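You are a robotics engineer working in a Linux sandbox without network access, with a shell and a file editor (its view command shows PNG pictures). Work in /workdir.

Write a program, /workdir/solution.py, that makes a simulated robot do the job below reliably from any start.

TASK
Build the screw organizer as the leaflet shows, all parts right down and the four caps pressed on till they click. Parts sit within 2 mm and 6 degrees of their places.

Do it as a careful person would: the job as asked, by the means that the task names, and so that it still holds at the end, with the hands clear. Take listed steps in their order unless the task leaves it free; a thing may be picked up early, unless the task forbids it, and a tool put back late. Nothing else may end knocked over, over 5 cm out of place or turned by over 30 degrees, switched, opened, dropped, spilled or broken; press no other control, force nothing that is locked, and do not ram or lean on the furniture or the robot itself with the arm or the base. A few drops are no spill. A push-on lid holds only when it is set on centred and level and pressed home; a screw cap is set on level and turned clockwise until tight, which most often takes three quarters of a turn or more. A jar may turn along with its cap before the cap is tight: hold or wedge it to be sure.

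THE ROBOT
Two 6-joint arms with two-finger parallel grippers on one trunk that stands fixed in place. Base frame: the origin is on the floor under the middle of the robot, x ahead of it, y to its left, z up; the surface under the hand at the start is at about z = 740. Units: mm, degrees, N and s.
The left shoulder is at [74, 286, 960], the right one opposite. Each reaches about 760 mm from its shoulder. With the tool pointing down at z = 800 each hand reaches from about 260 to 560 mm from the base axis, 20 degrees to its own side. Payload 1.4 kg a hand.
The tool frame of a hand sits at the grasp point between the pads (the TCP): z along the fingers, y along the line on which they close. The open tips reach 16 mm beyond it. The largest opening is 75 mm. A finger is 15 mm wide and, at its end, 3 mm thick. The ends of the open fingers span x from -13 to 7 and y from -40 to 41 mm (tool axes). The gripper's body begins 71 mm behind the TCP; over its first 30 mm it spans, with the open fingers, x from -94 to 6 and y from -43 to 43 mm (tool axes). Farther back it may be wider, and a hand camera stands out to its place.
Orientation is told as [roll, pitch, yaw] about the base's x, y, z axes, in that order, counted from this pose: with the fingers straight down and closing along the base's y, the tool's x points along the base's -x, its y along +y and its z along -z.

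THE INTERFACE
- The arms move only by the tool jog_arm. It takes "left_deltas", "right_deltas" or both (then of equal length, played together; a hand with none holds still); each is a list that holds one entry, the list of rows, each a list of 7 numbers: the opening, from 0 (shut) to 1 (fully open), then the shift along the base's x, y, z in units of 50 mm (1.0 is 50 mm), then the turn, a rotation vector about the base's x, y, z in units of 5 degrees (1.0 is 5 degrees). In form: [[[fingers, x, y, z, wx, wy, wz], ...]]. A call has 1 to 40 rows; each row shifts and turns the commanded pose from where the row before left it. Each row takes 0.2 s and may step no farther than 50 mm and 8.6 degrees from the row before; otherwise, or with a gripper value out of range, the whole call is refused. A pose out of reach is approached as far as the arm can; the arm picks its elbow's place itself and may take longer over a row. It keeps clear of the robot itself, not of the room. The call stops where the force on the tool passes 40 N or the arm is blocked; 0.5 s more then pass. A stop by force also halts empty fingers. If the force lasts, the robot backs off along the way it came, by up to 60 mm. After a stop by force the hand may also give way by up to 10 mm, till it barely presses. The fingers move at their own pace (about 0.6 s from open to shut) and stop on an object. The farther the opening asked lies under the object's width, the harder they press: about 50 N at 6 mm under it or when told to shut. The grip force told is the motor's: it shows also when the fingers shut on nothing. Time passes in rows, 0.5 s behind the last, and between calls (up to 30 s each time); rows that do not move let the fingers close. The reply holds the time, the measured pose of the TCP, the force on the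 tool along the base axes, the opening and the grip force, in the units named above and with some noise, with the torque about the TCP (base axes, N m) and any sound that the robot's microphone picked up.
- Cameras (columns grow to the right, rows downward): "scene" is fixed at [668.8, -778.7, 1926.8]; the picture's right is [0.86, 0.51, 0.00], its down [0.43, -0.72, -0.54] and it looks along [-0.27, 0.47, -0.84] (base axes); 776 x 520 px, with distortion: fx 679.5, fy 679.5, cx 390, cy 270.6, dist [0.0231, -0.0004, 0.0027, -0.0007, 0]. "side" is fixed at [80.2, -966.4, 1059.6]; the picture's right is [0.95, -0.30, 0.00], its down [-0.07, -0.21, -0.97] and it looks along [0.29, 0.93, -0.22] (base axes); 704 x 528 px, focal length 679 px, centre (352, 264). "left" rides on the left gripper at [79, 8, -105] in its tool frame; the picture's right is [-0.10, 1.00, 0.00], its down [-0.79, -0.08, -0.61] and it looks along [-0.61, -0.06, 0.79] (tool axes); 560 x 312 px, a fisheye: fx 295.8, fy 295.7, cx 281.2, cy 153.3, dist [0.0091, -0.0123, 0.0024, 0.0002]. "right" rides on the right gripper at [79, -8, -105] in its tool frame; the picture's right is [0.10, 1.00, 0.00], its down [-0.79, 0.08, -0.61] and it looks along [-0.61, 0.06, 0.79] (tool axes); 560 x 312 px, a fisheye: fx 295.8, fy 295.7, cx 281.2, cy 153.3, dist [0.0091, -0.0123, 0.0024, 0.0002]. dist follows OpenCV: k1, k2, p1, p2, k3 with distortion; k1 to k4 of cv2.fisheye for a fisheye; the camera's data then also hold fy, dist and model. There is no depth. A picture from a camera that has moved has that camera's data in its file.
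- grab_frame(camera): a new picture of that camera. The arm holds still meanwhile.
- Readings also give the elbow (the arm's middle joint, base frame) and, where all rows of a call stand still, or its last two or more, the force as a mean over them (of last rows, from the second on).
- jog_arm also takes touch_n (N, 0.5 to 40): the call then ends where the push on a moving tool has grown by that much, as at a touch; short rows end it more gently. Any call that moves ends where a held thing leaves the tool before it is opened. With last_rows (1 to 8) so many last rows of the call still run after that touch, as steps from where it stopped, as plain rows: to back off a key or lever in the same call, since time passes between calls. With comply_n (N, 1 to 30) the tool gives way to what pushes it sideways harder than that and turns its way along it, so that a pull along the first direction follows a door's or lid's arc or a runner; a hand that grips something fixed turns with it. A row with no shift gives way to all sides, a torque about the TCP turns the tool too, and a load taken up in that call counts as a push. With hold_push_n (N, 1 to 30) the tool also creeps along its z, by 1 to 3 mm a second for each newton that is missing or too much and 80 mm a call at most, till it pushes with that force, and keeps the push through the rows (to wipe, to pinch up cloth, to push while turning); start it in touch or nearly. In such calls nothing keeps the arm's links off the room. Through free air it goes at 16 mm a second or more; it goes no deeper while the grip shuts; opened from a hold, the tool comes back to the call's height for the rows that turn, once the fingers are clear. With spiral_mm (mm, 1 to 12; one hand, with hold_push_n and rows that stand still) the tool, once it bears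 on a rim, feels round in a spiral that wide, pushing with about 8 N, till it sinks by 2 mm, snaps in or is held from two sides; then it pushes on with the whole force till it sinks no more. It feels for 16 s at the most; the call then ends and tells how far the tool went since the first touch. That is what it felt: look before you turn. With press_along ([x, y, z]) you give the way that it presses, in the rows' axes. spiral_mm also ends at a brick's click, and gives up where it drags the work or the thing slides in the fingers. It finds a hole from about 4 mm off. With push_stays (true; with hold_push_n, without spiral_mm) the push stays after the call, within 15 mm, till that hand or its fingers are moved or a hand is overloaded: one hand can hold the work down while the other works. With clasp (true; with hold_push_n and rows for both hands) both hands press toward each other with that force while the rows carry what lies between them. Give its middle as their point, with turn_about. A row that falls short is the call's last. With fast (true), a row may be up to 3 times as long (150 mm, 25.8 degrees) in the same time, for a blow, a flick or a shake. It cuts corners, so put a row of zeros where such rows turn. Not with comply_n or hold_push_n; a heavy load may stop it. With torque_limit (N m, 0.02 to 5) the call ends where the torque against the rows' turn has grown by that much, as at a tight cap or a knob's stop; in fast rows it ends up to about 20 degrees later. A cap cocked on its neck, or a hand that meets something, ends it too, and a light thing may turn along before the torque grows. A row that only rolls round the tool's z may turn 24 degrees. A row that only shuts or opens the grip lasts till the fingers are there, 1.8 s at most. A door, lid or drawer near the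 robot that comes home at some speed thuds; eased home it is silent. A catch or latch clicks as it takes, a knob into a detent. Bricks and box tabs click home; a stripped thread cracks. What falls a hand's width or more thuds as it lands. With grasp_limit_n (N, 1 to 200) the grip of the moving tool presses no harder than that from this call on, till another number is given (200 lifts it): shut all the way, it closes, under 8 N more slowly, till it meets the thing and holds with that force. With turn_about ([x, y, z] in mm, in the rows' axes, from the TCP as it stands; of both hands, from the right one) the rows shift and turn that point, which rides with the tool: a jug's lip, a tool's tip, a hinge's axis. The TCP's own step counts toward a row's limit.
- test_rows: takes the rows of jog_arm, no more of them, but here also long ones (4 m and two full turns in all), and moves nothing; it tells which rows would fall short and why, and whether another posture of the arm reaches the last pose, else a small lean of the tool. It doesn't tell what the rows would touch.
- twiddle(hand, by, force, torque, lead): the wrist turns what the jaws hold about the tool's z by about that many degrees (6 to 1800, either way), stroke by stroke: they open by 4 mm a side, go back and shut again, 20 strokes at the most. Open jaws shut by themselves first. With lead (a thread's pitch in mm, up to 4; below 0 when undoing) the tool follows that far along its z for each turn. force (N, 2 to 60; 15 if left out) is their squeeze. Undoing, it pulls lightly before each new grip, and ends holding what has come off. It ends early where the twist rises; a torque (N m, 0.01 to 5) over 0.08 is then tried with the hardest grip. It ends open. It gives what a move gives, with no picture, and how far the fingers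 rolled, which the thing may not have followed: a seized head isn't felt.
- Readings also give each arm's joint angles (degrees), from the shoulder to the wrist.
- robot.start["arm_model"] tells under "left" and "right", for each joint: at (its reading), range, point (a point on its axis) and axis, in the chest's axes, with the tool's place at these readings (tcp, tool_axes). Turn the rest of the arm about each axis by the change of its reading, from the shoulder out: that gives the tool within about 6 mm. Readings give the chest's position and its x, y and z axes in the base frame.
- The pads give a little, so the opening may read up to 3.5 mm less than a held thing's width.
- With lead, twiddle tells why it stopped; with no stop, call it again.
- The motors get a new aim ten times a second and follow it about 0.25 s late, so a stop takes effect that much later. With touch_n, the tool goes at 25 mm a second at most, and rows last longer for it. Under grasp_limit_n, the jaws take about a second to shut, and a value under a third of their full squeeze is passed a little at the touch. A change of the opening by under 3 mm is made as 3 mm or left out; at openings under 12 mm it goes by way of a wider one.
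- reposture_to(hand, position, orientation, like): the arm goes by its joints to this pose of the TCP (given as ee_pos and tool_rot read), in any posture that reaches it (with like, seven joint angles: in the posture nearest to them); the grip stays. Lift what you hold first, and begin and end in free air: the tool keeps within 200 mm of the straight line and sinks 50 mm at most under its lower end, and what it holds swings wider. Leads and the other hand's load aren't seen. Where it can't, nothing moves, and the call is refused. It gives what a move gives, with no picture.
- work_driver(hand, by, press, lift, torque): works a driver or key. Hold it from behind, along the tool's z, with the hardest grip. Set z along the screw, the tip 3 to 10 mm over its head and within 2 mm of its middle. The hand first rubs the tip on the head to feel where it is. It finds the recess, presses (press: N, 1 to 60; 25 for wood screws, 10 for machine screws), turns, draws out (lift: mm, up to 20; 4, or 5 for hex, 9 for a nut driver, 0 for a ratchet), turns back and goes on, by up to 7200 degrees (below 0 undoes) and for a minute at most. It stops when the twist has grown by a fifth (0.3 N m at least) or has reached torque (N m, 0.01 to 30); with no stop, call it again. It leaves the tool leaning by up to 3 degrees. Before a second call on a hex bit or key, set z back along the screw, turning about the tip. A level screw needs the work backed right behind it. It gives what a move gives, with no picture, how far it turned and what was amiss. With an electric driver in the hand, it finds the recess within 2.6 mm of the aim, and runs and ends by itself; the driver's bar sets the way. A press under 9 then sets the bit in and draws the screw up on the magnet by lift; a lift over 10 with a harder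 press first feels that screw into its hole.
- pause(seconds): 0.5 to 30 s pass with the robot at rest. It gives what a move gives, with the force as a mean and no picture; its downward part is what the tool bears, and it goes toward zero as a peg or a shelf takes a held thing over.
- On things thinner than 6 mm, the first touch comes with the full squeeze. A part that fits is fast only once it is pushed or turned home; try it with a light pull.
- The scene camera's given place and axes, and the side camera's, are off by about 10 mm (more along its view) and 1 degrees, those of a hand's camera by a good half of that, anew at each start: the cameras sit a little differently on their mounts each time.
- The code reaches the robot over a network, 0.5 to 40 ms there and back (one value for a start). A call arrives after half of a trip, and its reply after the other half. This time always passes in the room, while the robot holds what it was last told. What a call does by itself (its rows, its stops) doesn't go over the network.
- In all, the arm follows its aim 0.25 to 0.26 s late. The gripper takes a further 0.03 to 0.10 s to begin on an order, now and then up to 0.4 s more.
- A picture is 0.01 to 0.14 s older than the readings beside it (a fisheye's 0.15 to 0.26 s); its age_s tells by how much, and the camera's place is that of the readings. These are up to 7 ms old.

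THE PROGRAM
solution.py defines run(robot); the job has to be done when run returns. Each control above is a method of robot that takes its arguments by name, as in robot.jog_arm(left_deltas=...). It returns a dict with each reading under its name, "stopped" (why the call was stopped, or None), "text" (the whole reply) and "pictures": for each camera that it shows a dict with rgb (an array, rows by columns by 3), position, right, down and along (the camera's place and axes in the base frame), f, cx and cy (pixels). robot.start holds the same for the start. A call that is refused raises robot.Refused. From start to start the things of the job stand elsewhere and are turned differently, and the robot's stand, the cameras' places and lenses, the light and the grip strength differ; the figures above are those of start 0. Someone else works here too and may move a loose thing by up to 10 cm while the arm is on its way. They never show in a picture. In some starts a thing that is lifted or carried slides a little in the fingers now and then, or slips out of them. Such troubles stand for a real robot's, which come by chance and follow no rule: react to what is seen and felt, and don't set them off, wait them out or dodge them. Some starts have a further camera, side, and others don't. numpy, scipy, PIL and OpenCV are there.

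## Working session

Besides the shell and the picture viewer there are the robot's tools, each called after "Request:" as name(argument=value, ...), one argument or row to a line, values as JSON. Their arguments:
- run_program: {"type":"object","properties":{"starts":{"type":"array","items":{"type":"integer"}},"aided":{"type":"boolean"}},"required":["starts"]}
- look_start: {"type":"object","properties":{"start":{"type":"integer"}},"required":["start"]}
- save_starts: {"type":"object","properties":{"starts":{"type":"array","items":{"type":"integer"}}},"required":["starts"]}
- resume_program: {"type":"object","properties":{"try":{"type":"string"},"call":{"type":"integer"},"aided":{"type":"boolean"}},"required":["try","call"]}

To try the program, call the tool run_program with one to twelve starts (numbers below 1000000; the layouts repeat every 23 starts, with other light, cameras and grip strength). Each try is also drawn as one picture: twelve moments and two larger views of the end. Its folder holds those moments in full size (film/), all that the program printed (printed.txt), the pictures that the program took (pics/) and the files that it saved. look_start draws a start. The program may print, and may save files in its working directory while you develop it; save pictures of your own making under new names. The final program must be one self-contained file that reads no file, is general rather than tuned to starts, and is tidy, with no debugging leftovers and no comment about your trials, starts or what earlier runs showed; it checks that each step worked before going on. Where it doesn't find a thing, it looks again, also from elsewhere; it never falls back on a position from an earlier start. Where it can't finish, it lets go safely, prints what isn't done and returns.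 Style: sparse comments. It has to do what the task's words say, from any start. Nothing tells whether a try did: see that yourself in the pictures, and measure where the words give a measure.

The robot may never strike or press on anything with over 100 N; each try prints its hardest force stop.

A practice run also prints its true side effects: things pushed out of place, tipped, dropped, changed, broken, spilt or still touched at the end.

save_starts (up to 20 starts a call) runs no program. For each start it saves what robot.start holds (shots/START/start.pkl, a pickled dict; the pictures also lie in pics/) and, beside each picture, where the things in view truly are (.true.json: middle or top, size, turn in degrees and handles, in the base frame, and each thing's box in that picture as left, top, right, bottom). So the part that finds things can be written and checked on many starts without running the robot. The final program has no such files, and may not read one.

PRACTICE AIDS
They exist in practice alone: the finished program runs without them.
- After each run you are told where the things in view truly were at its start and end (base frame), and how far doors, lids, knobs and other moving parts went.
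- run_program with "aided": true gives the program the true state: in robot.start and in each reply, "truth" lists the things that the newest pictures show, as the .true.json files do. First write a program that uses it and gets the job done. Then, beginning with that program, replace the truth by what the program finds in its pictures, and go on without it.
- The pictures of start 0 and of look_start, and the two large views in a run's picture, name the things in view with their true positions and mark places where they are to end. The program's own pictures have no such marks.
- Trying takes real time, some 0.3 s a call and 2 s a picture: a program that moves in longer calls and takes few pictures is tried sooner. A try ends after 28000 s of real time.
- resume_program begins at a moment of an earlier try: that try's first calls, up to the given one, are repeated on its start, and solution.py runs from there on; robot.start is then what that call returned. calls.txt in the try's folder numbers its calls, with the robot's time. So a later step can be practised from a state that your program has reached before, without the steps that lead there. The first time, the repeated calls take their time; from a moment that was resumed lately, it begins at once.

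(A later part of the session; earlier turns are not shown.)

```bash
cd /workdir; ls; wc -l src/*
```

```text
build.py
crops.py
dev
dev.txt
dev0.py
ds.py
ds014.pkl
ds015.pkl
ds017.pkl
e1.py
e10.py
e11.py
e2.py
e3.py
e4.py
e5.py
e6.py
e7.py
e8.py
e9.py
edit.py
env.py
exp1.py
exp1fits.pkl
fits.pkl
jj.py
kitpar.py
lint.py
mem.txt
mounts.pkl
old
par.pkl
pics
rec.py
rp.py
runs
seg.py
shots
solution.py
src
st.py
start0
strip.py
summ.py
t1.py
t10.py
t11.py
t12.py
t13.py
t14.py
t15.py
t16.py
t17.py
t18.py
t2.py
t20.py
t21.py
t22.py
t23.py
t24.py
t25.py
t26.py
t27.py
t28.py
t29.py
t3.py
t30.py
t31.py
t32.py
t33.py
t34.py
t35.py
t36.py
t37.py
t38.py
t39.py
t4.py
t40.py
t41.py
t41a.txt
t41b.txt
t42.py
t43.py
t44.py
t45.py
t46.py
t47.py
t48.py
t49.py
t5.py
t50.py
t51.py
t52.py
t53.py
t54.py
t55.py
t56.py
t57.py
t58.py
t59.py
t6.py
t60.py
t61.py
t62.py
t63.py
t64.py
t65.py
t66.py
t7.py
t70.py
t71.py
t72.py
t73.npy
t73.py
t74.py
t75.npy
t75.py
t76.py
t8.py
t80.py
t81.py
t82.py
t83.py
t84.py
t85.py
t85.txt
t86.py
t87.py
t9.py
t_rect.py
tools.py
v
   266 src/a_geom.py
   164 src/b_models.py
   334 src/c_vision.py
   392 src/d_arm.py
   179 src/e_scene.py
   165 src/f_find.py
   200 src/g_room.py
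   288 src/h_plan.py
   113 src/j_look.py
   163 src/k_handle.py
   234 src/m_insert.py
   190 src/p_main.py
  2688 total
```

```bash
cd /workdir; cat src/a_geom.py src/b_models.py src/d_arm.py
```

```text
"""Builds the screw organizer in the leaflet's order: posts, long dividers, cross dividers, walls, caps.

Positions are in the kit's frame: its origin lies on the table under the middle of the base, with z up.
"""
import collections
import contextlib
import functools
import itertools

import cv2
import numpy as np
from scipy.linalg import block_diag
from scipy.optimize import linear_sum_assignment
from scipy.spatial import ConvexHull, cKDTree
from scipy.spatial.transform import Rotation

cv2.setNumThreads(1)

DEG = np.pi / 180
X, Y, Z = np.eye(3)
SIGNS = (-1, 1)
RANDOM = np.random.default_rng(0)


# ---------------------------------------------------------------- poses

def norm(v, **kw):
    return np.sqrt(np.square(v).sum(-1, **kw))


def unit(v):
    return v / (norm(v, keepdims=True) + 1e-12)


def pose(p=(0, 0, 0), w=(0, 0, 0)):
    """4x4 pose(s) from position(s) and rotation vector(s)."""
    p, w = np.broadcast_arrays(np.asarray(p, float), np.asarray(w, float))
    T = np.zeros(p.shape[:-1] + (4, 4))
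    T[..., :3, :3] = Rotation.from_rotvec(np.array(w).reshape(-1, 3)).as_matrix().reshape(p.shape + (3,))
    T[..., :3, 3] = p
    T[..., 3, 3] = 1
    return T


def shift(axis, mm):
    return pose(np.multiply.outer(mm, axis))


def turn(axis, degrees):
    return pose(w=np.multiply.outer(np.asarray(degrees) * DEG, axis))


def frame(y, z, p):
    """Pose(s) at p with the given z axis and the y axis nearest to y."""
    y, z, p = np.broadcast_arrays(y, unit(np.asarray(z, float)), p)
    x = unit(np.cross(y, z))
    T = pose(p)
    T[..., :3, :3] = np.stack([x, np.cross(z, x), z], -1)
    return T


def inv(T):
    out = np.zeros_like(T)
    out[..., :3, :3] = np.swapaxes(T[..., :3, :3], -1, -2)
    out[..., :3, 3] = -np.einsum('...ij,...j->...i', out[..., :3, :3], T[..., :3, 3])
    out[..., 3, 3] = 1
    return out


def move(T, points):
    return points @ np.swapaxes(T[..., :3, :3], -1, -2) + (T[:3, 3] if T.ndim == 2 else T[..., None, :3, 3])


def gap(A, B):
    """Shift and rotation vector that take pose B to pose A, in the outer axes."""
    R = A[..., :3, :3] @ np.swapaxes(B[..., :3, :3], -1, -2)
    w = Rotation.from_matrix(R.reshape(-1, 3, 3)).as_rotvec().reshape(R.shape[:-1])
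    return np.concatenate([A[..., :3, 3] - B[..., :3, 3], w], -1)


def nudge(T, d):
    """The inverse of gap: T shifted by d[:3] and turned about its own origin by d[3:]."""
    d = np.asarray(d, float)
    out = pose(w=d[..., 3:]) @ T
    out[..., :3, 3] = T[..., :3, 3] + d[..., :3]
    return out


def apart(A, B):
    d = gap(A, B)
    return norm(d[..., :3]), norm(d[..., 3:]) / DEG


def spread(mm, degrees, T=np.eye(4)):
    """Covariance of a pose change, from its standard deviations in the axes of T."""
    R = np.kron(np.eye(2), T[:3, :3])
    return R * np.r_[np.broadcast_to(mm, 3), np.broadcast_to(degrees, 3) * DEG] ** 2 @ R.T


def grid(*axes):
    return np.stack(np.meshgrid(*axes, indexing='ij'), -1).reshape(-1, len(axes)).astype(float)


def batches(items, size):
    return [items[k:k + size] for k in range(0, len(items), size)]


def products(A, B):
    return (A[:, None] @ B[None]).reshape(-1, 4, 4)


# ---------------------------------------------------------------- solids

TABLE, MAT, PINE, CHERRY, WALNUT, BLACK, UNKNOWN = range(7)
TABLE_TOP = np.array([[-200, -430], [175, 440]])


class Piece:
    """A convex piece of a solid; a cut one is taken out of the others."""

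    def __init__(self, corners, material, cut=False, round_side=False):
        self.corners = np.array(corners, float)
        self.material, self.cut, self.round_side = material, cut, round_side
        hull = ConvexHull(self.corners)
        _, first, face = np.unique(np.round(hull.equations, 4) + 0.0, axis=0, return_index=True, return_inverse=True)
        face = face.ravel()
        self.normals, self.offsets = hull.equations[first, :3], -hull.equations[first, 3]
        self.triangles, self.facing = self.corners[hull.simplices], hull.equations[:, :3]
        self.lines = sorted({tuple(sorted(np.delete(hull.simplices[i], k))) for i in range(len(face)) for k in range(3)
                             if face[hull.neighbors[i, k]] != face[i]})

    def holds(self, points, margin=0):
        return (points @ self.normals.T < self.offsets + margin).all(-1)

    def span(self, origin, rays):
        """Where the rays enter and leave the piece, and through which faces."""
        rate = self.normals.astype(np.float32) @ rays.T
        rate[rate == 0] = 1e-12
        t = (self.offsets - self.normals @ origin).astype(np.float32)[:, None] / rate
        near, far = np.where(rate < 0, t, -np.inf), np.where(rate > 0, t, np.inf)
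        return near.max(0), far.min(0), near, far


def box(xs, ys, zs, material, cut=False):
    return Piece(list(itertools.product(xs, ys, zs)), material, cut)


def rod(x, y, radii, zs, material, cut=False):
    n = 32 if np.max(radii) > 8 else 16
    rings = zip(np.broadcast_to(radii, len(zs)) / (1 - (np.pi / n) ** 2 / 3), zs)
    return Piece([(x + r * np.cos(a), y + r * np.sin(a), z) for r, z in rings for a in np.arange(n) * 2 * np.pi / n],
                 material, cut, True)


def span(half, centre=0):
    return centre - half, centre + half


class Solid:
    def __init__(self, *pieces):
        self.adds = [p for p in pieces if not p.cut]
        self.cuts = [p for p in pieces if p.cut]
        self.corners = np.vstack([p.corners for p in self.adds])
        self.low, self.high = self.corners.min(0), self.corners.max(0)
        self.centre, self.radius = (self.low + self.high) / 2, norm(self.high - self.low) / 2

    def holds(self, points, margin=0):
        inside = np.any([p.holds(points, margin) for p in self.adds], 0)
        for p in self.cuts:
            inside &= ~p.holds(points, -margin)
        return inside

    @functools.lru_cache(None)
    def skin(self, step):
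        """Points about a step apart all over the solid, corners first."""
        points = [self.corners]
        for a, b, c in np.vstack([p.triangles for p in self.adds]):
            n = int(max(norm(b - a), norm(c - a), norm(c - b)) / step * 1.5) + 2
            u = grid(*[np.linspace(0, 1, n)] * 2)
            points.append(a + u[u.sum(1) < 1.001] @ np.array([b - a, c - a]))
        points = np.vstack(points)
        return points[np.unique(np.round(points / step), axis=0, return_index=True)[1]]

    @functools.lru_cache(None)
    def patches(self, count):
        """Points that share out the main material's surface evenly, with their area vectors."""
        pieces = [p for p in self.adds if p.material == self.adds[0].material]
        a, b, c = np.vstack([p.triangles for p in pieces]).transpose(1, 0, 2)
        area = norm(np.cross(b - a, c - a)) / 2
        k = np.arange(count) + 0.5
        i = np.searchsorted(np.cumsum(area), k / count * area.sum())
        u, v = np.sqrt(k * 0.7548777 % 1)[:, None], (k * 0.5698403 % 1)[:, None]
        points, facing = a[i] + u * (b[i] - a[i] + v * (c[i] - b[i])), np.vstack([p.facing for p in pieces])[i]
        outside = ~self.holds(points + 0.2 * facing)
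        return points[outside], facing[outside] * area.sum() / count

    def edges(self):
        """A point for each millimetre of true edge: position, direction, rank for thinning, if on a round side, edge."""
        points, ways, soft, edge = [], [], [], []
        for piece in self.adds + self.cuts:
            for a, b in piece.corners[np.array(piece.lines)]:
                n = max(1, int(round(norm(b - a))))
                points.append(a + np.outer((np.arange(n) + 0.5) / n, b - a))
                ways.append(np.tile(unit(b - a), (n, 1)))
                soft.append(np.full(n, piece.round_side and abs(unit(b - a)[2]) > 0.1))
                edge.append(np.full(n, len(edge) - len(edge) % (6 if piece.round_side and n < 4 else 1)))
        points, ways, soft, edge = map(np.concatenate, (points, ways, soft, edge))
        u = unit(np.cross(ways, np.where(abs(ways[:, 2:]) > 0.9, X, Z)))
        v = np.cross(ways, u)
        count = sum(self.holds(points + 0.2 * (np.cos(a) * u + np.sin(a) * v)).astype(int)
                    for a in (np.arange(8) + 0.5) * np.pi / 4)
        keep = (count % 4 != 0) | soft | (self.adds[0].material == BLACK)
        rank = np.arange(len(points)) * 0.6180339887 % 1
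        return points[keep], ways[keep], rank[keep], soft[keep], edge[keep]

    def cast(self, origin, rays):
        """Depth of the first hit of each ray, its material, its normal and whether it lies in a recess."""
        n = len(rays)
        depth, material = np.full(n, np.inf, np.float32), np.zeros(n, int)
        normal, recess = np.zeros((n, 3), np.float32), np.zeros(n, bool)
        cuts = None
        for piece in self.adds:
            t, end, near, _ = piece.span(origin, rays)
            i = np.flatnonzero((t < end) & (t > 0) & (t < depth))
            if not len(i):
                continue
            t, end, face, deep = t[i], end[i], piece.normals[near[:, i].argmax(0)], np.zeros(len(i), bool)
            if cuts is None:
                cuts = [p.span(origin, rays) for p in self.cuts]
            for p, (t0, t1, _, far) in zip(self.cuts, cuts):
                k = np.flatnonzero((t0[i] <= t + 0.01) & (t < t1[i]))
                t[k], face[k], deep[k] = t1[i[k]], -p.normals[far[:, i[k]].argmin(0)], True
            ok = (t < end - 0.01) & (t < depth[i])
            i = i[ok]
            depth[i], material[i], normal[i], recess[i] = t[ok], piece.material, face[ok], deep[ok]
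        return depth, material, normal, recess


class Body:
    def __init__(self, solid, T=np.eye(4)):
        self.solid, self.T = solid, T


class Hits:
    """What a bundle of rays from one point meets first among some bodies and the table."""

    def __init__(self, bodies, origin, rays):
        n = len(rays)
        self.depth = np.where(rays[:, 2] < -1e-3, -origin[2] / np.minimum(rays[:, 2], -1e-3), 1e5)
        spot = origin[:2] + rays[:, :2] * self.depth[:, None]
        self.material = np.where(((spot > TABLE_TOP[0]) & (spot < TABLE_TOP[1])).all(1), TABLE, UNKNOWN)
        self.normal = np.tile(Z, (n, 1))
        self.recess, self.body = np.zeros(n, bool), np.full(n, -1)
        for k, body in enumerate(bodies):
            to = move(body.T, body.solid.centre) - origin
            excess = to @ to - body.solid.radius ** 2
            i = np.flatnonzero(rays @ to > np.sqrt(excess)) if excess > 0 else np.arange(n)
            if not len(i):
                continue
            R = body.T[:3, :3]
            depth, material, normal, recess = body.solid.cast((origin - body.T[:3, 3]) @ R, np.float32(rays[i] @ R))
            ok = depth < self.depth[i]
            i = i[ok]
            self.depth[i], self.material[i], self.recess[i], self.body[i] = depth[ok], material[ok], recess[ok], k
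            self.normal[i] = normal[ok] @ R.T


# ---------------------------------------------------------------- the gripper, in its tool frame

def finger(sign, *sections):
    """A finger with its pad at y = 0, from cross-sections (z, x from, x to, y from, y to)."""
    rings = [[(x, sign * y, z) for x in (x0, x1) for y in (y0, y1)] for z, x0, x1, y0, y1 in sections]
    return Solid(*[Piece(a + b, BLACK) for a, b in zip(rings, rings[1:])])


FULL_OPEN = 75
FINGER_SEEN = {s: finger(s, (12.7, -5.7, 7.15, -0.4, 1.85), (-14.85, -31.2, 7.95, 0.85, 6.4),
                         (-55.1, -61.7, 8.45, 2.4, 22.65), (-62, -61.7, 8.45, 2.4, 22.65)) for s in SIGNS}
FINGER = {s: finger(s, (16, -6, 6, 0, 3), (-15, -33, 8, 0, 6.5), (-40, -60, 8, 2, 17), (-53, -94, 8, 2, 22),
                    (-64, -94, 8, 2, 23)) for s in SIGNS}
PAD = np.array([p for p in grid(np.arange(-29, 7, 2), [0], np.arange(-13, 16, 2)) if FINGER[1].holds(p + 0.5 * Y)])
PALM = Solid(box((-96, 8), span(50), (-86, -64), BLACK), box((-97, -14), span(31), (-104, -86), BLACK),
             box((-75, -14), span(31), (-195, -104), BLACK), box((-14, 70), span(15), (-131, -113), BLACK),
             Piece([(x, y, z) for x, z in ((89, -97), (69, -113), (85, -134), (105, -118)) for y in span(22)], BLACK))
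LINKS = (Solid(box(span(38), span(38), (-20, 295), UNKNOWN)),
         Solid(Piece([(x, y, z) for x, z in ((-92, -10), (36, -30), (-40, 270), (36, 270)) for y in span(38)], UNKNOWN)),
         Solid(box((-95, -28), span(33), span(33), BLACK), box((-85, 34), span(36), (-105, -30), BLACK)))


def gripper(T, opening, fingers=FINGER):
    return [Body(fingers[s], T @ shift(Y, s * opening / 2)) for s in SIGNS] + [Body(PALM, T)]


def finger_points(opening):
    """Points on both fingers, for one opening or several."""
    return np.concatenate([FINGER[s].skin(6) + np.multiply.outer(s * opening / 2, Y)[..., None, :] for s in SIGNS], -2)


# ---------------------------------------------------------------- the kit

MAT_Z, BASE_Z, GROOVE_Z = 9, 27, 23
STOCK = (-87, -29, 29, 87)
CORNERS = ((-70, -100), (70, -100), (70, 100), (-70, 100))
GROOVE_X, NOTCH_Y, RACK_Y, HOLDER_Y = 22.5, 33.2, 310, 168


def fixed_kit():
    def block(xs, ys, top, *cuts):
        return Body(Solid(box(xs, ys, (MAT_Z, top), PINE), *cuts))

    bodies = [Body(Solid(box(span(114.8), span(415), (0, MAT_Z), MAT))),
              block(span(87.8), span(117.8), BASE_Z,
                    *[box(span(7.45, x), span(7.45, y), (BASE_Z - 13, BASE_Z), PINE, True) for x, y in CORNERS],
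                    *[box(span(3.8, s * GROOVE_X), span(96.5), (GROOVE_Z, BASE_Z), PINE, True) for s in SIGNS]),
              block(span(103.7), span(17.8, HOLDER_Y), 22,
                    *[box(span(8.1, x), span(8.1, HOLDER_Y), (MAT_Z, 22), PINE, True) for x in STOCK]),
              block(span(103.7), span(15, -HOLDER_Y), 19,
                    *[rod(x, -HOLDER_Y, 4.5, (MAT_Z, 19), PINE, True) for x in STOCK])]
    for s in SIGNS:
        bodies += [block(span(5, s * 95), span(49.2), 16.2), block(span(39.3), span(5, s * 125), 16.2)]
        for y in (RACK_Y + s * 45, -RACK_Y + s * 54):
            bodies.append(block(span(99.8), span(6.8, y), 22.8,
                                *[box(span(4.2, x), span(6.8, y), (MAT_Z, 22.8), PINE, True) for x in STOCK]))
    return bodies


KIT = fixed_kit()


class Kind:
    """A kind of part; twins are the turns that leave it looking the same.

    On its way into a site it passes rims at the given heights, where its keys must be in line with its
    mates to within play (along and across).
    """

    def __init__(self, name, solid, twins, sites, pinches, stock, mate, rims, keys, play):
        self.name, self.solid, self.twins, self.pinches, self.mate, self.rims = name, solid, twins, pinches, mate, rims
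        self.material, self.press = solid.adds[0].material, 28 if name == 'cap' else 15
        self.sites = [pose(p) @ turn(Z, yaw) for p, yaw in sites]
        self.keys, self.play = np.array(keys, float), np.array(play)
        self.stock = [pose([x, y, MAT_Z - solid.low[2]]) @ turn(Z, 90) for x, y in stock]
< truncated lines 344-517 >
... np.diag(self.sd.ravel() ** 2)

    def _offsets(self, q, x):
        load = self.chain.load(q)
        return x[..., 1, :] + x[..., 2, :] * load + x[..., 3, :] * np.tanh(5 * load) + x[..., 6, :]

    def _stand(self, x):
        root = pose(self.chain.root)
        return inv(self.kit) @ nudge(root, x[..., 0, :]) @ inv(root)

    @property
    def stand(self):
        return self._stand(self.x)

    def links(self, q, x=None):
        x = self.x if x is None else x
        stand = self._stand(x)
        return [stand @ T for T in self.chain.links(q + self._offsets(q, x), x[..., 4, :])]

    def tool(self, q):
        return self.links(q)[3]

    def mount(self, x=None):
        return nudge(self.nominal_mount, (self.x if x is None else x)[..., 5, :])

    def rough(self, T, least_bend=0):
        """Joint angles for tool poses, good to a millimetre or two."""
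        q = self.chain.solve(inv(self.stand) @ T, least_bend)
        return q - self._offsets(q, self.x)

    def solve(self, T):
        aim, q = T, self.rough(T)
        for _ in range(3):
            aim = nudge(aim, gap(T, self.tool(q)))
            q = self.rough(aim)
        return q

    def predict(self, measure):
        """A pose as a function of the state: its value, covariance and Jacobian."""
        steps = np.maximum(self.sd.ravel(), 1e-6) * 1e-3
        poses = measure(self.x + np.vstack([0 * steps, np.diag(steps)]).reshape(-1, *self.x.shape))
        J = (gap(poses[1:], poses[0]) / steps[:, None]).T
        cov = J @ self.P @ J.T
        return poses[0], cov + np.diag(np.diag(cov)) * 0.05 ** 2 + spread(0.12, 0.02), J

    def update(self, T, cov, J, fit):
        pull = np.linalg.inv(cov)
        gain = self.P @ J.T @ pull
        self.x = self.x + (gain @ gap(fit.T, T)).reshape(self.x.shape)
        self.P = self.P - gain @ (cov - fit.cov) @ gain.T
        self.P = (self.P + self.P.T) / 2

    def slide(self, offset):
        self.kit = self.kit @ offset
        self.P = self.P + np.diag((self.sd * np.r_[0.1, [0.02] * 5, 1][:, None]).ravel() ** 2)

    def drift(self, travel):
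        keep = np.ones_like(self.x)
        keep[6] = 0.9 * np.exp(-abs(travel) / (8 * DEG))
        self.x = self.x * keep
        keep = keep.ravel()
        self.P = self.P * np.outer(keep, keep) + np.diag((1 - keep ** 2 + 0.002 ** 2) * self.sd.ravel() ** 2)


# ---------------------------------------------------------------- driving one arm

PLAY = np.array([.18, .07, .035, .05, .1, .08]) * DEG
FRICTION = np.array([.38, .2, .15, .62, .66, .75]) * DEG
FRICTION_PER_LOAD = np.array([0, .125, .125, .2, .65, 0]) * DEG
BIAS_PER_LOAD = np.array([0, -.022, -.03, -.04, -.43, 0]) * DEG
LAG = np.array([.06, .06, .06, .18, .14, .14])
PULSE_START = np.array([.24, .72, .7, .48, .42, .38]) * DEG
PULSE_YIELD = np.array([.54, .67, .85, .51, .5, .49])
PULSE_SCATTER = np.array([.08, .17, .25, .14, .08, .08]) * DEG
STIFFNESS = np.array([80, 80, 80, 10, 10, 10])
SHOULDER_JOINT = np.eye(6)[1]
ROW_S, ROW_MM, ROW_DEG = 0.2, 48, 8.3
ROW_UNIT, ROW_GRAIN = np.repeat([50, 5 * DEG], 3), np.repeat([0.1, 0.01 * DEG], 3)


class Arm:
    """Joint-space control through jog_arm.

    read is what the motors tell, q the links' angles behind the play, and aim what was commanded. To move a
    joint, its aim is set past its friction; at rest the aim lies where friction holds the joint fast.
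    """

    def __init__(self, robot, hand):
        start = robot.start
        self.robot, self.hand, self.side = robot, hand, 1 if hand == 'left' else -1
        self.chain = Chain(start['arm_model'][hand], start['chest position'], -self.side)
        self.lens = View(start['pictures'][hand])
        self.model = Calibration(self.chain, inv(read_pose(start, hand)) @ self.lens.told)
        self.read = self._motors(start)
        self.q, self.aim, self.command = self.read.copy(), self.read.copy(), None
        self.bias, self.friction = self.unhindered = np.zeros(6), FRICTION
        self.opening = self.asked = min(start[hand + '_opening'], FULL_OPEN)
        self.part = self.grip = self.planned = self.width = self.other = None
        self.clicks = self.misses = 0
        self.anchored = False

    @property
    def tool(self):
        return self.model.tool(self.q)

    @property
    def gape(self):
        return max(self.opening, self.asked)

    def bodies(self, q=None):
        links = self.model.links(self.q if q is None else q)
        return gripper(links[3], self.opening, FINGER_SEEN) + [Body(s, T) for s, T in zip(LINKS, links)]

    def points(self, q, opening):
        """Points on the fingers, on the rest of the hand with the wrist, and on the arm, at postures q."""
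        upper, fore, wrist, tool = self.model.links(q)
        return (move(tool, finger_points(opening)),
                np.concatenate([move(tool, PALM.skin(12)), move(wrist, LINKS[2].skin(24))], -2),
                np.concatenate([move(upper, LINKS[0].skin(36)), move(fore, LINKS[1].skin(36))], -2))

    def _motors(self, reply):
        """The motors' angles that agree best with the rounded pose and joint readings."""
        T = read_pose(reply, self.hand)
        q = self.chain.solve(T)
        joints = (np.delete(reply[self.hand + '_joint angles'], 2) - self.chain.zero) * self.chain.sign * DEG
        J = slopes(lambda q: gap(self.chain.tool(q), T) / np.repeat([1, DEG], 3), q) * DEG
        return q + np.linalg.solve(J.T @ J + np.eye(6), np.clip(joints - q, -0.3 * DEG, 0.3 * DEG))

    def take(self, read, path=()):
        """Takes a new reading, reached by way of the given motor angles."""
        before = self.q
        for row in [*path, read]:
            self.q = np.clip(self.q, row - PLAY, row + PLAY)
        self.read = read
        if len(path):
            self.model.drift(self.q - before)
        if self.part is not None:
            self.part.T = self.tool @ self.grip

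    def _lead(self, q, way):
        """How far the aim lies from the motors' angles q while they move that way, or rest (way 0)."""
        load = self.chain.load(q)
        return self.bias + BIAS_PER_LOAD * load + way * (self.friction + FRICTION_PER_LOAD * abs(load))

    def _learn(self, missing, way):
        missing = np.clip(missing, -0.6 * DEG, 0.6 * DEG)
        self.bias = np.clip(self.bias + 0.1 * missing, -0.6 * DEG, 0.6 * DEG)
        self.friction = np.clip(self.friction + 0.08 * missing * way, FRICTION - 0.3 * DEG, FRICTION + 0.4 * DEG)

    def _row(self, T):
        """The row to a commanded pose, rounded as the robot rounds it, so that no error adds up."""
        step = np.round(gap(T, self.command) / ROW_GRAIN) * ROW_GRAIN
        self.command = nudge(self.command, step)
        return [float(self.asked / FULL_OPEN), *(step / ROW_UNIT).tolist()]

    def _anchor(self):
        """Sets the robot's commanded pose to where the arm is, as rows tell only changes of it."""
        T = self.chain.tool(self.read)
        place, angles = T[:3, 3].round(1), Rotation.from_matrix(T[:3, :3] * FLIP).as_euler('xyz', degrees=True).round(1)
        self.aim, self.command = self.read, told_pose(place, angles)
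        try:
            self.robot.reposture_to(hand=self.hand, position=place.tolist(), orientation=angles.tolist())
            self.anchored = True
        except self.robot.Refused as refusal:
            note('ANCHOR', refusal)

    def send(self, aims):
        """Commands a list of joint aims, one to a row, splitting rows that are too long. Gives the new reading."""
        if not self.anchored:
            self._anchor()
        rows, last = [], self.aim
        for aim in np.clip(aims, self.chain.low + 0.01, self.chain.high - 0.01):
            mm, degrees = apart(self.chain.tool(aim), self.chain.tool(last))
            n = int(max(mm / ROW_MM, degrees / ROW_DEG)) + 1
            rows += list(last + np.outer(np.arange(1, n + 1) / n, aim - last))
            last = aim
        for batch in batches(np.array(rows), 40):
            deltas = [[self._row(T) for T in self.chain.tool(batch)]]
            self.anchored = False
            reply = self.robot.jog_arm(**{self.hand + '_deltas': deltas})
            self.aim = batch[-1]
            self.clicks += 'snap' in reply['text'] or 'click' in reply['text']
            for arm in (self, self.other):
                arm.opening = reply[arm.hand + '_opening']
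            self.other.take(self.other._motors(reply))
            self.force = np.array(reply.get(self.hand + '_mean force', reply[self.hand + '_ft_force']))
            extra = [l for l in reply['text'].split('\n') if not l.startswith(('left_', 'right_', 'chest', 'time_s')) and 'joints allow' not in l]
            if extra: note('TEXT', self.hand, extra)
            if reply['stopped'] or 'short by' in reply['text']:
                self.aim = self._motors(reply)
                self.take(self.aim, [self.aim])
                raise Stopped(f'the {self.hand} arm was stopped: {reply["stopped"] or "out of reach"}')
            self.anchored = True
        return self._motors(reply)

    def follow(self, path, free=True):
        """Moves the links along joint angles, one to a row. Unless free, the tool may meet something."""
        path = np.where(abs(np.asarray(path) - self.q).max(0) < 0.1 * DEG, self.q, path)
        steps = np.diff(np.vstack([self.q, path]), axis=0)
        ways = np.array(list(itertools.accumulate(np.sign(steps.round(7)), lambda old, new: np.where(new, new, old))))
        motors = np.where(ways, path + ways * PLAY, self.read)
        aims = motors + self._lead(path, ways) + LAG / ROW_S * np.vstack([steps[1:] + steps[:-1], 0 * steps[:1]]) / 2
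        far = (abs(motors - self.read).max(0) > 0.6 * DEG) & free
        read = self.send([*aims, aims[-1], aims[-1]] + [motors[-1] + self._lead(path[-1], 0)] * free)
        self._learn(far * (motors[-1] - read), ways[-1])
        self.take(read, np.where(far, motors + read - motors[-1], read))

    def travel(self, waypoints):
        """A smooth move through joint waypoints."""
        dense = interpolate([self.q, *waypoints], 1.0)
        tool = self.chain.tool(dense)
        mm, degrees = apart(tool[1:], tool[:-1])
        rows = np.r_[0, np.cumsum(np.max([mm / 40, degrees / 7.5, abs(np.diff(dense, axis=0)).max(1) / (9 * DEG)], 0))]
        self.bias, self.friction = self.unhindered
        self.follow(resample(dense, rows, ease(int(rows[-1] + 2.5)) * rows[-1]))
        note('    travel', self.hand, (self.q - dense[-1]) / DEG, self.bias / DEG, (self.friction - FRICTION) / DEG)
        if abs(self.q - dense[-1]).max() > 3 * DEG:
            raise Trouble(f'the {self.hand} arm was held up')
        self.unhindered = self.bias, self.friction

    def line(self, T, speed=50, free=True):
        """A straight move of the tool to the pose T; tells whether it got there."""
        d = gap(T, self.tool)
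        n = int(max(norm(d[:3]) / speed, norm(d[3:]) / DEG / 15) / ROW_S + 2.5)
        self.bias, self.friction = self.unhindered
        self.follow(self.model.solve(nudge(self.tool, np.outer(ease(n), d))), free)
        if free: note('    line', self.hand, gap(self.tool, T)[:3])
        return apart(self.tool, T)[0] < 9

    def pulse(self, step):
        """A small step of some joints, by a short push past their friction."""
        way, before = np.sign(step), self.read
        wanted = np.where(way, self.q + step + way * PLAY - before, 0)
        push = before + self._lead(before, way) + way * PULSE_START + wanted / PULSE_YIELD
        read = self.send([push, before + wanted + self._lead(before, 0)])
        stuck = (read - before) * way < 0.03 * DEG
        self._learn(abs(way) * (wanted + before - read) / PULSE_YIELD + stuck * way * 0.15 * DEG, way)
        self.take(read, [read])

    def trim(self, errors, tries=8):
        """Small steps of as few joints as will do, until all errors(tool pose) are under 1."""
        for _ in range(tries):
            error = errors(self.tool)
            if abs(error).max() < 1:
                return True
            A, options = slopes(lambda q: errors(self.model.tool(q)), self.q), []
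            for use in grid(*[(0, 1)] * 6)[1:]:
                step = -np.linalg.solve((A * use).T @ (A * use) + np.eye(6) / DEG ** 2, (A * use).T @ error)
                scatter = norm(A.T) * use * (PULSE_SCATTER + 0.2 * abs(step))
                options.append((norm(A @ step + error) ** 2 + scatter @ scatter, step))
            step = min(options, key=lambda option: option[0])[1]
            if abs(step).max() > 0.9 * DEG:
                self.follow(self.q + np.outer(ease(3), step))
            else:
                self.pulse(step)
            note('   trim', error, step / DEG)
        return abs(errors(self.tool)).max() < 1

    def reach(self, T, speed=50, within=1.0):
        """A straight move that ends within so many millimetres and degrees."""
        def errors(tool):
            return gap(tool, T) / np.repeat([within, within * DEG], 3)

        arrived = apart(self.tool, T)[0] < 4 or self.line(T, speed)
        if not arrived or not self.trim(errors, 4) and apart(self.tool, T)[0] > within + 3:
            raise Trouble(f'the {self.hand} hand has met something')

    def dip(self, angle, free):
        """Lowers or raises the tool by the shoulder alone, while friction holds all other joints still."""
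        self.follow(self.q + np.outer(ease(5), angle * SHOULDER_JOINT), free)

    def press(self, force, point, rows=3):
        """Pushes with a force through a point, by setting the aim as far off as the joints' springs need."""
        local = move(inv(self.tool), point)
        give = slopes(lambda q: move(self.model.tool(q), local[None])[:, 0], self.q).T @ force / 1000 / STIFFNESS
        aim = self.read + give + self._lead(self.read, np.clip(give / (0.5 * DEG), -1, 1))
        self.take(self.send([*(self.aim + np.outer(np.arange(1, rows + 1) / rows, aim - self.aim)), aim, aim]))

    def rest(self, rows=1):
        aim = self.read + self._lead(self.read, 0)
        self.take(self.send(self.aim + np.outer(np.arange(1, rows + 1) / rows, aim - self.aim)))

    def set_fingers(self, opening):
        self.asked = float(np.clip(opening, 0, FULL_OPEN))
        self.take(self.send([self.aim] * 2))


def slopes(function, q):
    values = function(q + np.vstack([np.zeros(6), np.eye(6) * 1e-4]))
    return (values[1:] - values[0]).T / 1e-4


def ease(n):
    """Fractions of a move at the ends of n rows, slow at the start and slower at the end."""
    speed = np.minimum(np.minimum((np.arange(n) + 1) / 2, (np.arange(n, 0, -1) - 0.4) / 2.6), 1)
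    return np.cumsum(speed) / speed.sum()


def resample(path, marks, at):
    return np.stack([np.interp(at, marks, column) for column in np.transpose(path)], 1)


def interpolate(waypoints, degrees):
    lengths = abs(np.diff(waypoints, axis=0)).max(1) / DEG + 1e-6
    marks = np.r_[0, np.cumsum(lengths)]
    return resample(waypoints, marks, np.union1d(np.arange(0, marks[-1], degrees), marks))
```

```bash
cd /workdir; sed -n 72,164p src/b_models.py; sed -n 1,92p src/d_arm.py
```

```text
    def __init__(self, name, solid, twins, sites, pinches, stock, mate, rims, keys, play):
        self.name, self.solid, self.twins, self.pinches, self.mate, self.rims = name, solid, twins, pinches, mate, rims
        self.material, self.press = solid.adds[0].material, 28 if name == 'cap' else 15
        self.sites = [pose(p) @ turn(Z, yaw) for p, yaw in sites]
        self.keys, self.play = np.array(keys, float), np.array(play)
        self.stock = [pose([x, y, MAT_Z - solid.low[2]]) @ turn(Z, 90) for x, y in stock]

    def foot(self, T):
        return T @ shift(Z, self.solid.low[2])

    def slack(self, site):
        """The covariance, about its foot, of a part that rests in a site."""
        along, across = 0.6 * self.play
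        swing = across / self.solid.high[0] / DEG
        return spread((along, across, 0.2), (0.6, min(swing, 0.6), swing), site)

    def graded(self, G, widths):
        """Those of some grasps that hold: tool poses in the part's frame, widths between the pads, costs for a weak hold."""
        def overlap(k):
            faces = (move(G[k], PAD + s * (widths[k, None, None] / 2 - 0.5) * Y) for s in SIGNS)
            return 4 * np.min([self.solid.holds(face).sum(1) for face in faces], 0)

        area = np.concatenate([overlap(k) for k in batches(np.arange(len(G)), 200)])
        ok = (area >= 30) & (move(inv(G), self.solid.corners)[..., 2].min(1) > -52)
        G, widths, area = G[ok], widths[ok], area[ok]
        return G, widths, 25 / area + (33 / area) ** 4 + (norm(G[:, :2, 3]) / 70) ** 2 + 2 * (widths > 60)

    def grasps(self):
        rows = [(axis, way, anchor - back * way, np.full(3, width)) for axis, width, anchors, backs, step in self.pinches
                for way in move(turn(axis, np.arange(0, 360, step)), np.roll(axis, 1)[None])[:, 0]
                for anchor in anchors for back in backs]
        axes, ways, places, widths = np.array(rows, float).transpose(1, 0, 2)
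        return self.graded(frame(axes, ways, places), widths[:, 0])


def panel(name, material, length, height, notches, sites, stock, mate, rims, play, key=None):
    a, h = length / 2, height / 2
    solid = Solid(box(span(a), span(3), span(h), material),
                  *[box(span(3.85, x), span(3), zs, material, True) for x, zs in notches])
    along = np.linspace(10 - a, a - 10, int(length / 12))
    rim = np.vstack([grid(along, [0], (8 - h, h - 8)), grid((8 - a, a - 8), [0], (-8, 8))])
    twins = turn(Z, (0, 180)) if notches else products(turn(Z, (0, 180)), turn(X, (0, 180)))
    pinches = [(Y, 6, rim, (0, 6), 7.5)] + [(s * Z, height, grid(along[1::2], [0], [0]), (13.7, 16), 7.5) for s in SIGNS]
    return Kind(name, solid, twins, sites, pinches, stock, mate, rims, grid(span(key or a), [0], [-h]), play)


POST = Kind('corner post',
            Solid(box(span(12), span(12), (-23, 35), WALNUT), box(span(7), span(7), (-35, -23), WALNUT),
                  box((6, 12), span(3.5), (-23, 35), WALNUT, True), box(span(3.5), (6, 12), (-23, 35), WALNUT, True),
                  rod(0, 0, 4, (23, 35), WALNUT, True)),
            turn(Z, [0]), [((x, y, BASE_Z + 23), 90 * k) for k, (x, y) in enumerate(CORNERS)],
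            [(axis, 24, grid([0], [0], heights), backs, 7.5) for axis in (X, Y, -X, -Y)
             for heights, backs in (((29, 20, 8, -4, -15), (0, 7)), ((32, -19), (12,)))]
            + [(s * Z, 70, [np.zeros(3)], (6, 10, 14), 2.5) for s in SIGNS], [], None, [12],
            grid(span(7), span(7), [-35]), (0.5, 0.5))
LONG_DIVIDER = panel('long divider', CHERRY, 191, 56, [(s * NOTCH_Y, (1.5, 28)) for s in SIGNS],
                     [((s * GROOVE_X, 0, GROOVE_Z + 28), 90) for s in SIGNS], [(x, -RACK_Y) for x in STOCK[2:]],
                     None, [4], (1, 0.8))
CROSS_DIVIDER = panel('cross divider', CHERRY, 131, 52, [(s * GROOVE_X, (-26, 1)) for s in SIGNS],
                      [((0, s * NOTCH_Y, BASE_Z + 26), 0) for s in SIGNS], [(x, -RACK_Y) for x in STOCK[:2]],
                      LONG_DIVIDER, [52, 25.5], (0.85, 0.85), GROOVE_X)
LONG_WALL = panel('long wall', PINE, 187, 57, [], [((s * 70, 0, BASE_Z + 28.5), 90) for s in SIGNS],
                  [(x, RACK_Y) for x in STOCK[2:]], POST, [58, 58], (2, 0.5))
SHORT_WALL = panel('short wall', PINE, 127, 57, [], [((0, s * 100, BASE_Z + 28.5), 0) for s in SIGNS],
                   [(x, RACK_Y) for x in STOCK[:2]], POST, [58, 58], (2, 0.5))
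CAP = Kind('cap', Solid(rod(0, 0, (14.9, 14.9, 10, 3), (-6, 5, 6.7, 8), WALNUT),
                        rod(0, 0, (2.6, 3.8, 3.8), (-14, -12.6, -6), PINE)),
           turn(Z, np.arange(0, 360, 15)), [((x, y, BASE_Z + 58 + 6), 0) for x, y in CORNERS],
           [(s * Y, 30, [np.zeros(3)], (5, 8, 11, 14), 7.5) for s in SIGNS], [], POST, [8], [(0, 0, -14)], (0.7, 0.7))
CAP_HOLDER = [pose([x, -HOLDER_Y, 25]) for x in STOCK]
CAP_TIPPED = 34
WALLS = (LONG_WALL, SHORT_WALL)
ORDER = (POST, LONG_DIVIDER, CROSS_DIVIDER, *WALLS, CAP)


class Part(Body):
    """One loose part. T is None while it is not known where it is.

    site is the place that it was let go in, and home tells that it was found right down in it.
    clicks_before counts the clicks that had been heard when it was brought there.
    """

    def __init__(self, kind, T=None):
        super().__init__(kind.solid, T)
        self.kind, self.site, self.fails, self.clicks_before = kind, None, 0, 0
        self.held = self.home = False
        self.views, self.certain = [], T is not None

    def settle(self, fit, views):
        """Takes the pose found in some pictures."""
        self.T, self.views = fit.T, seeing(views, self.kind, fit.T)
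        self.certain = fit.quality > 0.55 and fit.lead > 22 and len(self.views) > 1


# ---------------------------------------------------------------- arm kinematics

SHOULDER, UPPER, FORE, KINK, WRIST = 20.0, 264.0, 252.2, 13.76 * DEG, 74.0
TCP_IN_WRIST = np.array([44.0, 0, 166.2])
FLIP = np.array([-1, 1, -1])
TABLE_HEIGHT = 740


class Chain:
    """Six joints: swing, shoulder, elbow, wrist pitch, wrist lean and tool roll (radians, robot's base frame)."""

    def __init__(self, model, chest, side):
        self.root = np.array([*np.add(model['point'][0], chest)[:2], model['point'][1][2] + chest[2]])
        self.sign, self.zero = np.array([side, 1, 1, 1, side, side]), np.array([0, 0, 0, 0, 90, 0])
        ends = (np.delete(np.array(model['range']), 2, 0).T - self.zero) * self.sign * DEG
        self.low, self.high = ends.min(0), ends.max(0)
        self.low[4], self.high[4] = -84 * DEG, 84 * DEG

    def links(self, q, stretch=np.zeros(6)):
        """Frames of the upper arm, the forearm, the wrist and the tool."""
        a, b, c, d, e, f = np.moveaxis(np.asarray(q) / DEG, -1, 0)
        upper = pose(self.root) @ turn(Z, a) @ shift(X, SHOULDER + stretch[..., 0]) @ turn(Y, b)
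        fore = upper @ shift(Z, UPPER + stretch[..., 1]) @ turn(Y, c - KINK / DEG)
        wrist = fore @ shift(Z, FORE + stretch[..., 2]) @ turn(Y, d + KINK / DEG) @ pose(WRIST * Z + stretch[..., 3:])
        return upper, fore, wrist, wrist @ turn(X, e) @ turn(Z, f) @ pose(TCP_IN_WRIST)

    def tool(self, q):
        return self.links(q)[3]

    def solve(self, T, least_bend=0):
        """Joint angles for tool poses; one that needs a straighter elbow is drawn in toward the shoulder."""
        R = T[..., :3, :3]
        w = T[..., :3, 3] - R @ TCP_IN_WRIST - self.root
        swing = np.arctan2(w[..., 1], w[..., 0])
        c, s = np.cos(swing)[..., None], np.sin(swing)[..., None]
        out, across, up = c * R[..., 0, :] + s * R[..., 1, :], c * R[..., 1, :] - s * R[..., 0, :], R[..., 2, :]
        pitch = np.arctan2(out[..., 2], up[..., 2]) % (2 * np.pi)
        r, z = norm(w[..., :2]) - SHOULDER - WRIST * np.sin(pitch), w[..., 2] - WRIST * np.cos(pitch)
        bend = np.arccos(np.clip((r * r + z * z - UPPER ** 2 - FORE ** 2) / (2 * UPPER * FORE), -1, np.cos(least_bend)))
        shoulder = np.arctan2(r, z) - np.arctan2(FORE * np.sin(bend), UPPER + FORE * np.cos(bend))
        return np.stack([swing, shoulder, bend + KINK, pitch - shoulder - bend - KINK,
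                         -np.arcsin(np.clip(across[..., 2], -1, 1)), np.arctan2(across[..., 0], across[..., 1])], -1)

    def room(self, q):
        """Degrees left to the nearest joint limit or to a nearly straight elbow."""
        return np.minimum(np.minimum(q - self.low, self.high - q).min(-1), (q[..., 2] - KINK - 10 * DEG) / 2) / DEG

    @staticmethod
    def load(q):
        """About what gravity puts on each joint, in N m."""
        pitch = q[..., 1:4].sum(-1)
        wrist = np.sin(pitch) * (1.05 + 0.71 * np.cos(q[..., 4]))
        elbow = wrist + 5.7 * np.sin(q[..., 1] + q[..., 2] - KINK)
        none = np.zeros_like(pitch)
        return np.stack([none, elbow + 9.45 * np.sin(q[..., 1]), elbow, wrist, 0.71 * np.sin(q[..., 4]) * np.cos(pitch), none], -1)


def told_pose(place, angles):
    T = pose(place)
    T[:3, :3] = Rotation.from_euler('xyz', angles, degrees=True).as_matrix() * FLIP
    return T


def read_pose(reply, hand):
    return told_pose(reply[hand + '_ee_pos'], reply[hand + '_tool_rot'])


class Calibration:
    """A Kalman filter for all that sets the true arm off from its readings, fed by its own camera.

    The rows of x: the stand, joint zeros, sag, play taken up by gravity, link lengths, the camera's mount,
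    and joint errors that hold only near the present posture.
    """

    def __init__(self, chain, mount):
        self.chain, self.nominal_mount = chain, mount
        self.kit = pose([450, 0, TABLE_HEIGHT])
        lengths, angles = np.ones(6), np.full(6, DEG)
        both = np.r_[lengths[:3], angles[:3]]
        self.x = np.array([both * [0, 0, 0, 0, -.6, 0], 0 * angles, angles * [0, .055, .025, .08, .02, 0],
                           angles * [0, 0, 0, .16, .14, 0], 0 * lengths, 0 * both, 0 * angles])
        self.sd = np.array([both * [20, 20, 3, .4, .6, 1.2], angles * [.01, .7, .7, 2.2, 2.2, 2.6],
                            angles * [0, .03, .03, .08, .06, 0], angles * [0, 0, 0, .08, .08, 0], lengths,
                            both * [6, 6, 7, .6, .6, .7], angles * [.04, .03, .03, .08, .1, .06]])
        self.P = np.diag(self.sd.ravel() ** 2)

    def _offsets(self, q, x):
        load = self.chain.load(q)
        return x[..., 1, :] + x[..., 2, :] * load + x[..., 3, :] * np.tanh(5 * load) + x[..., 6, :]
```

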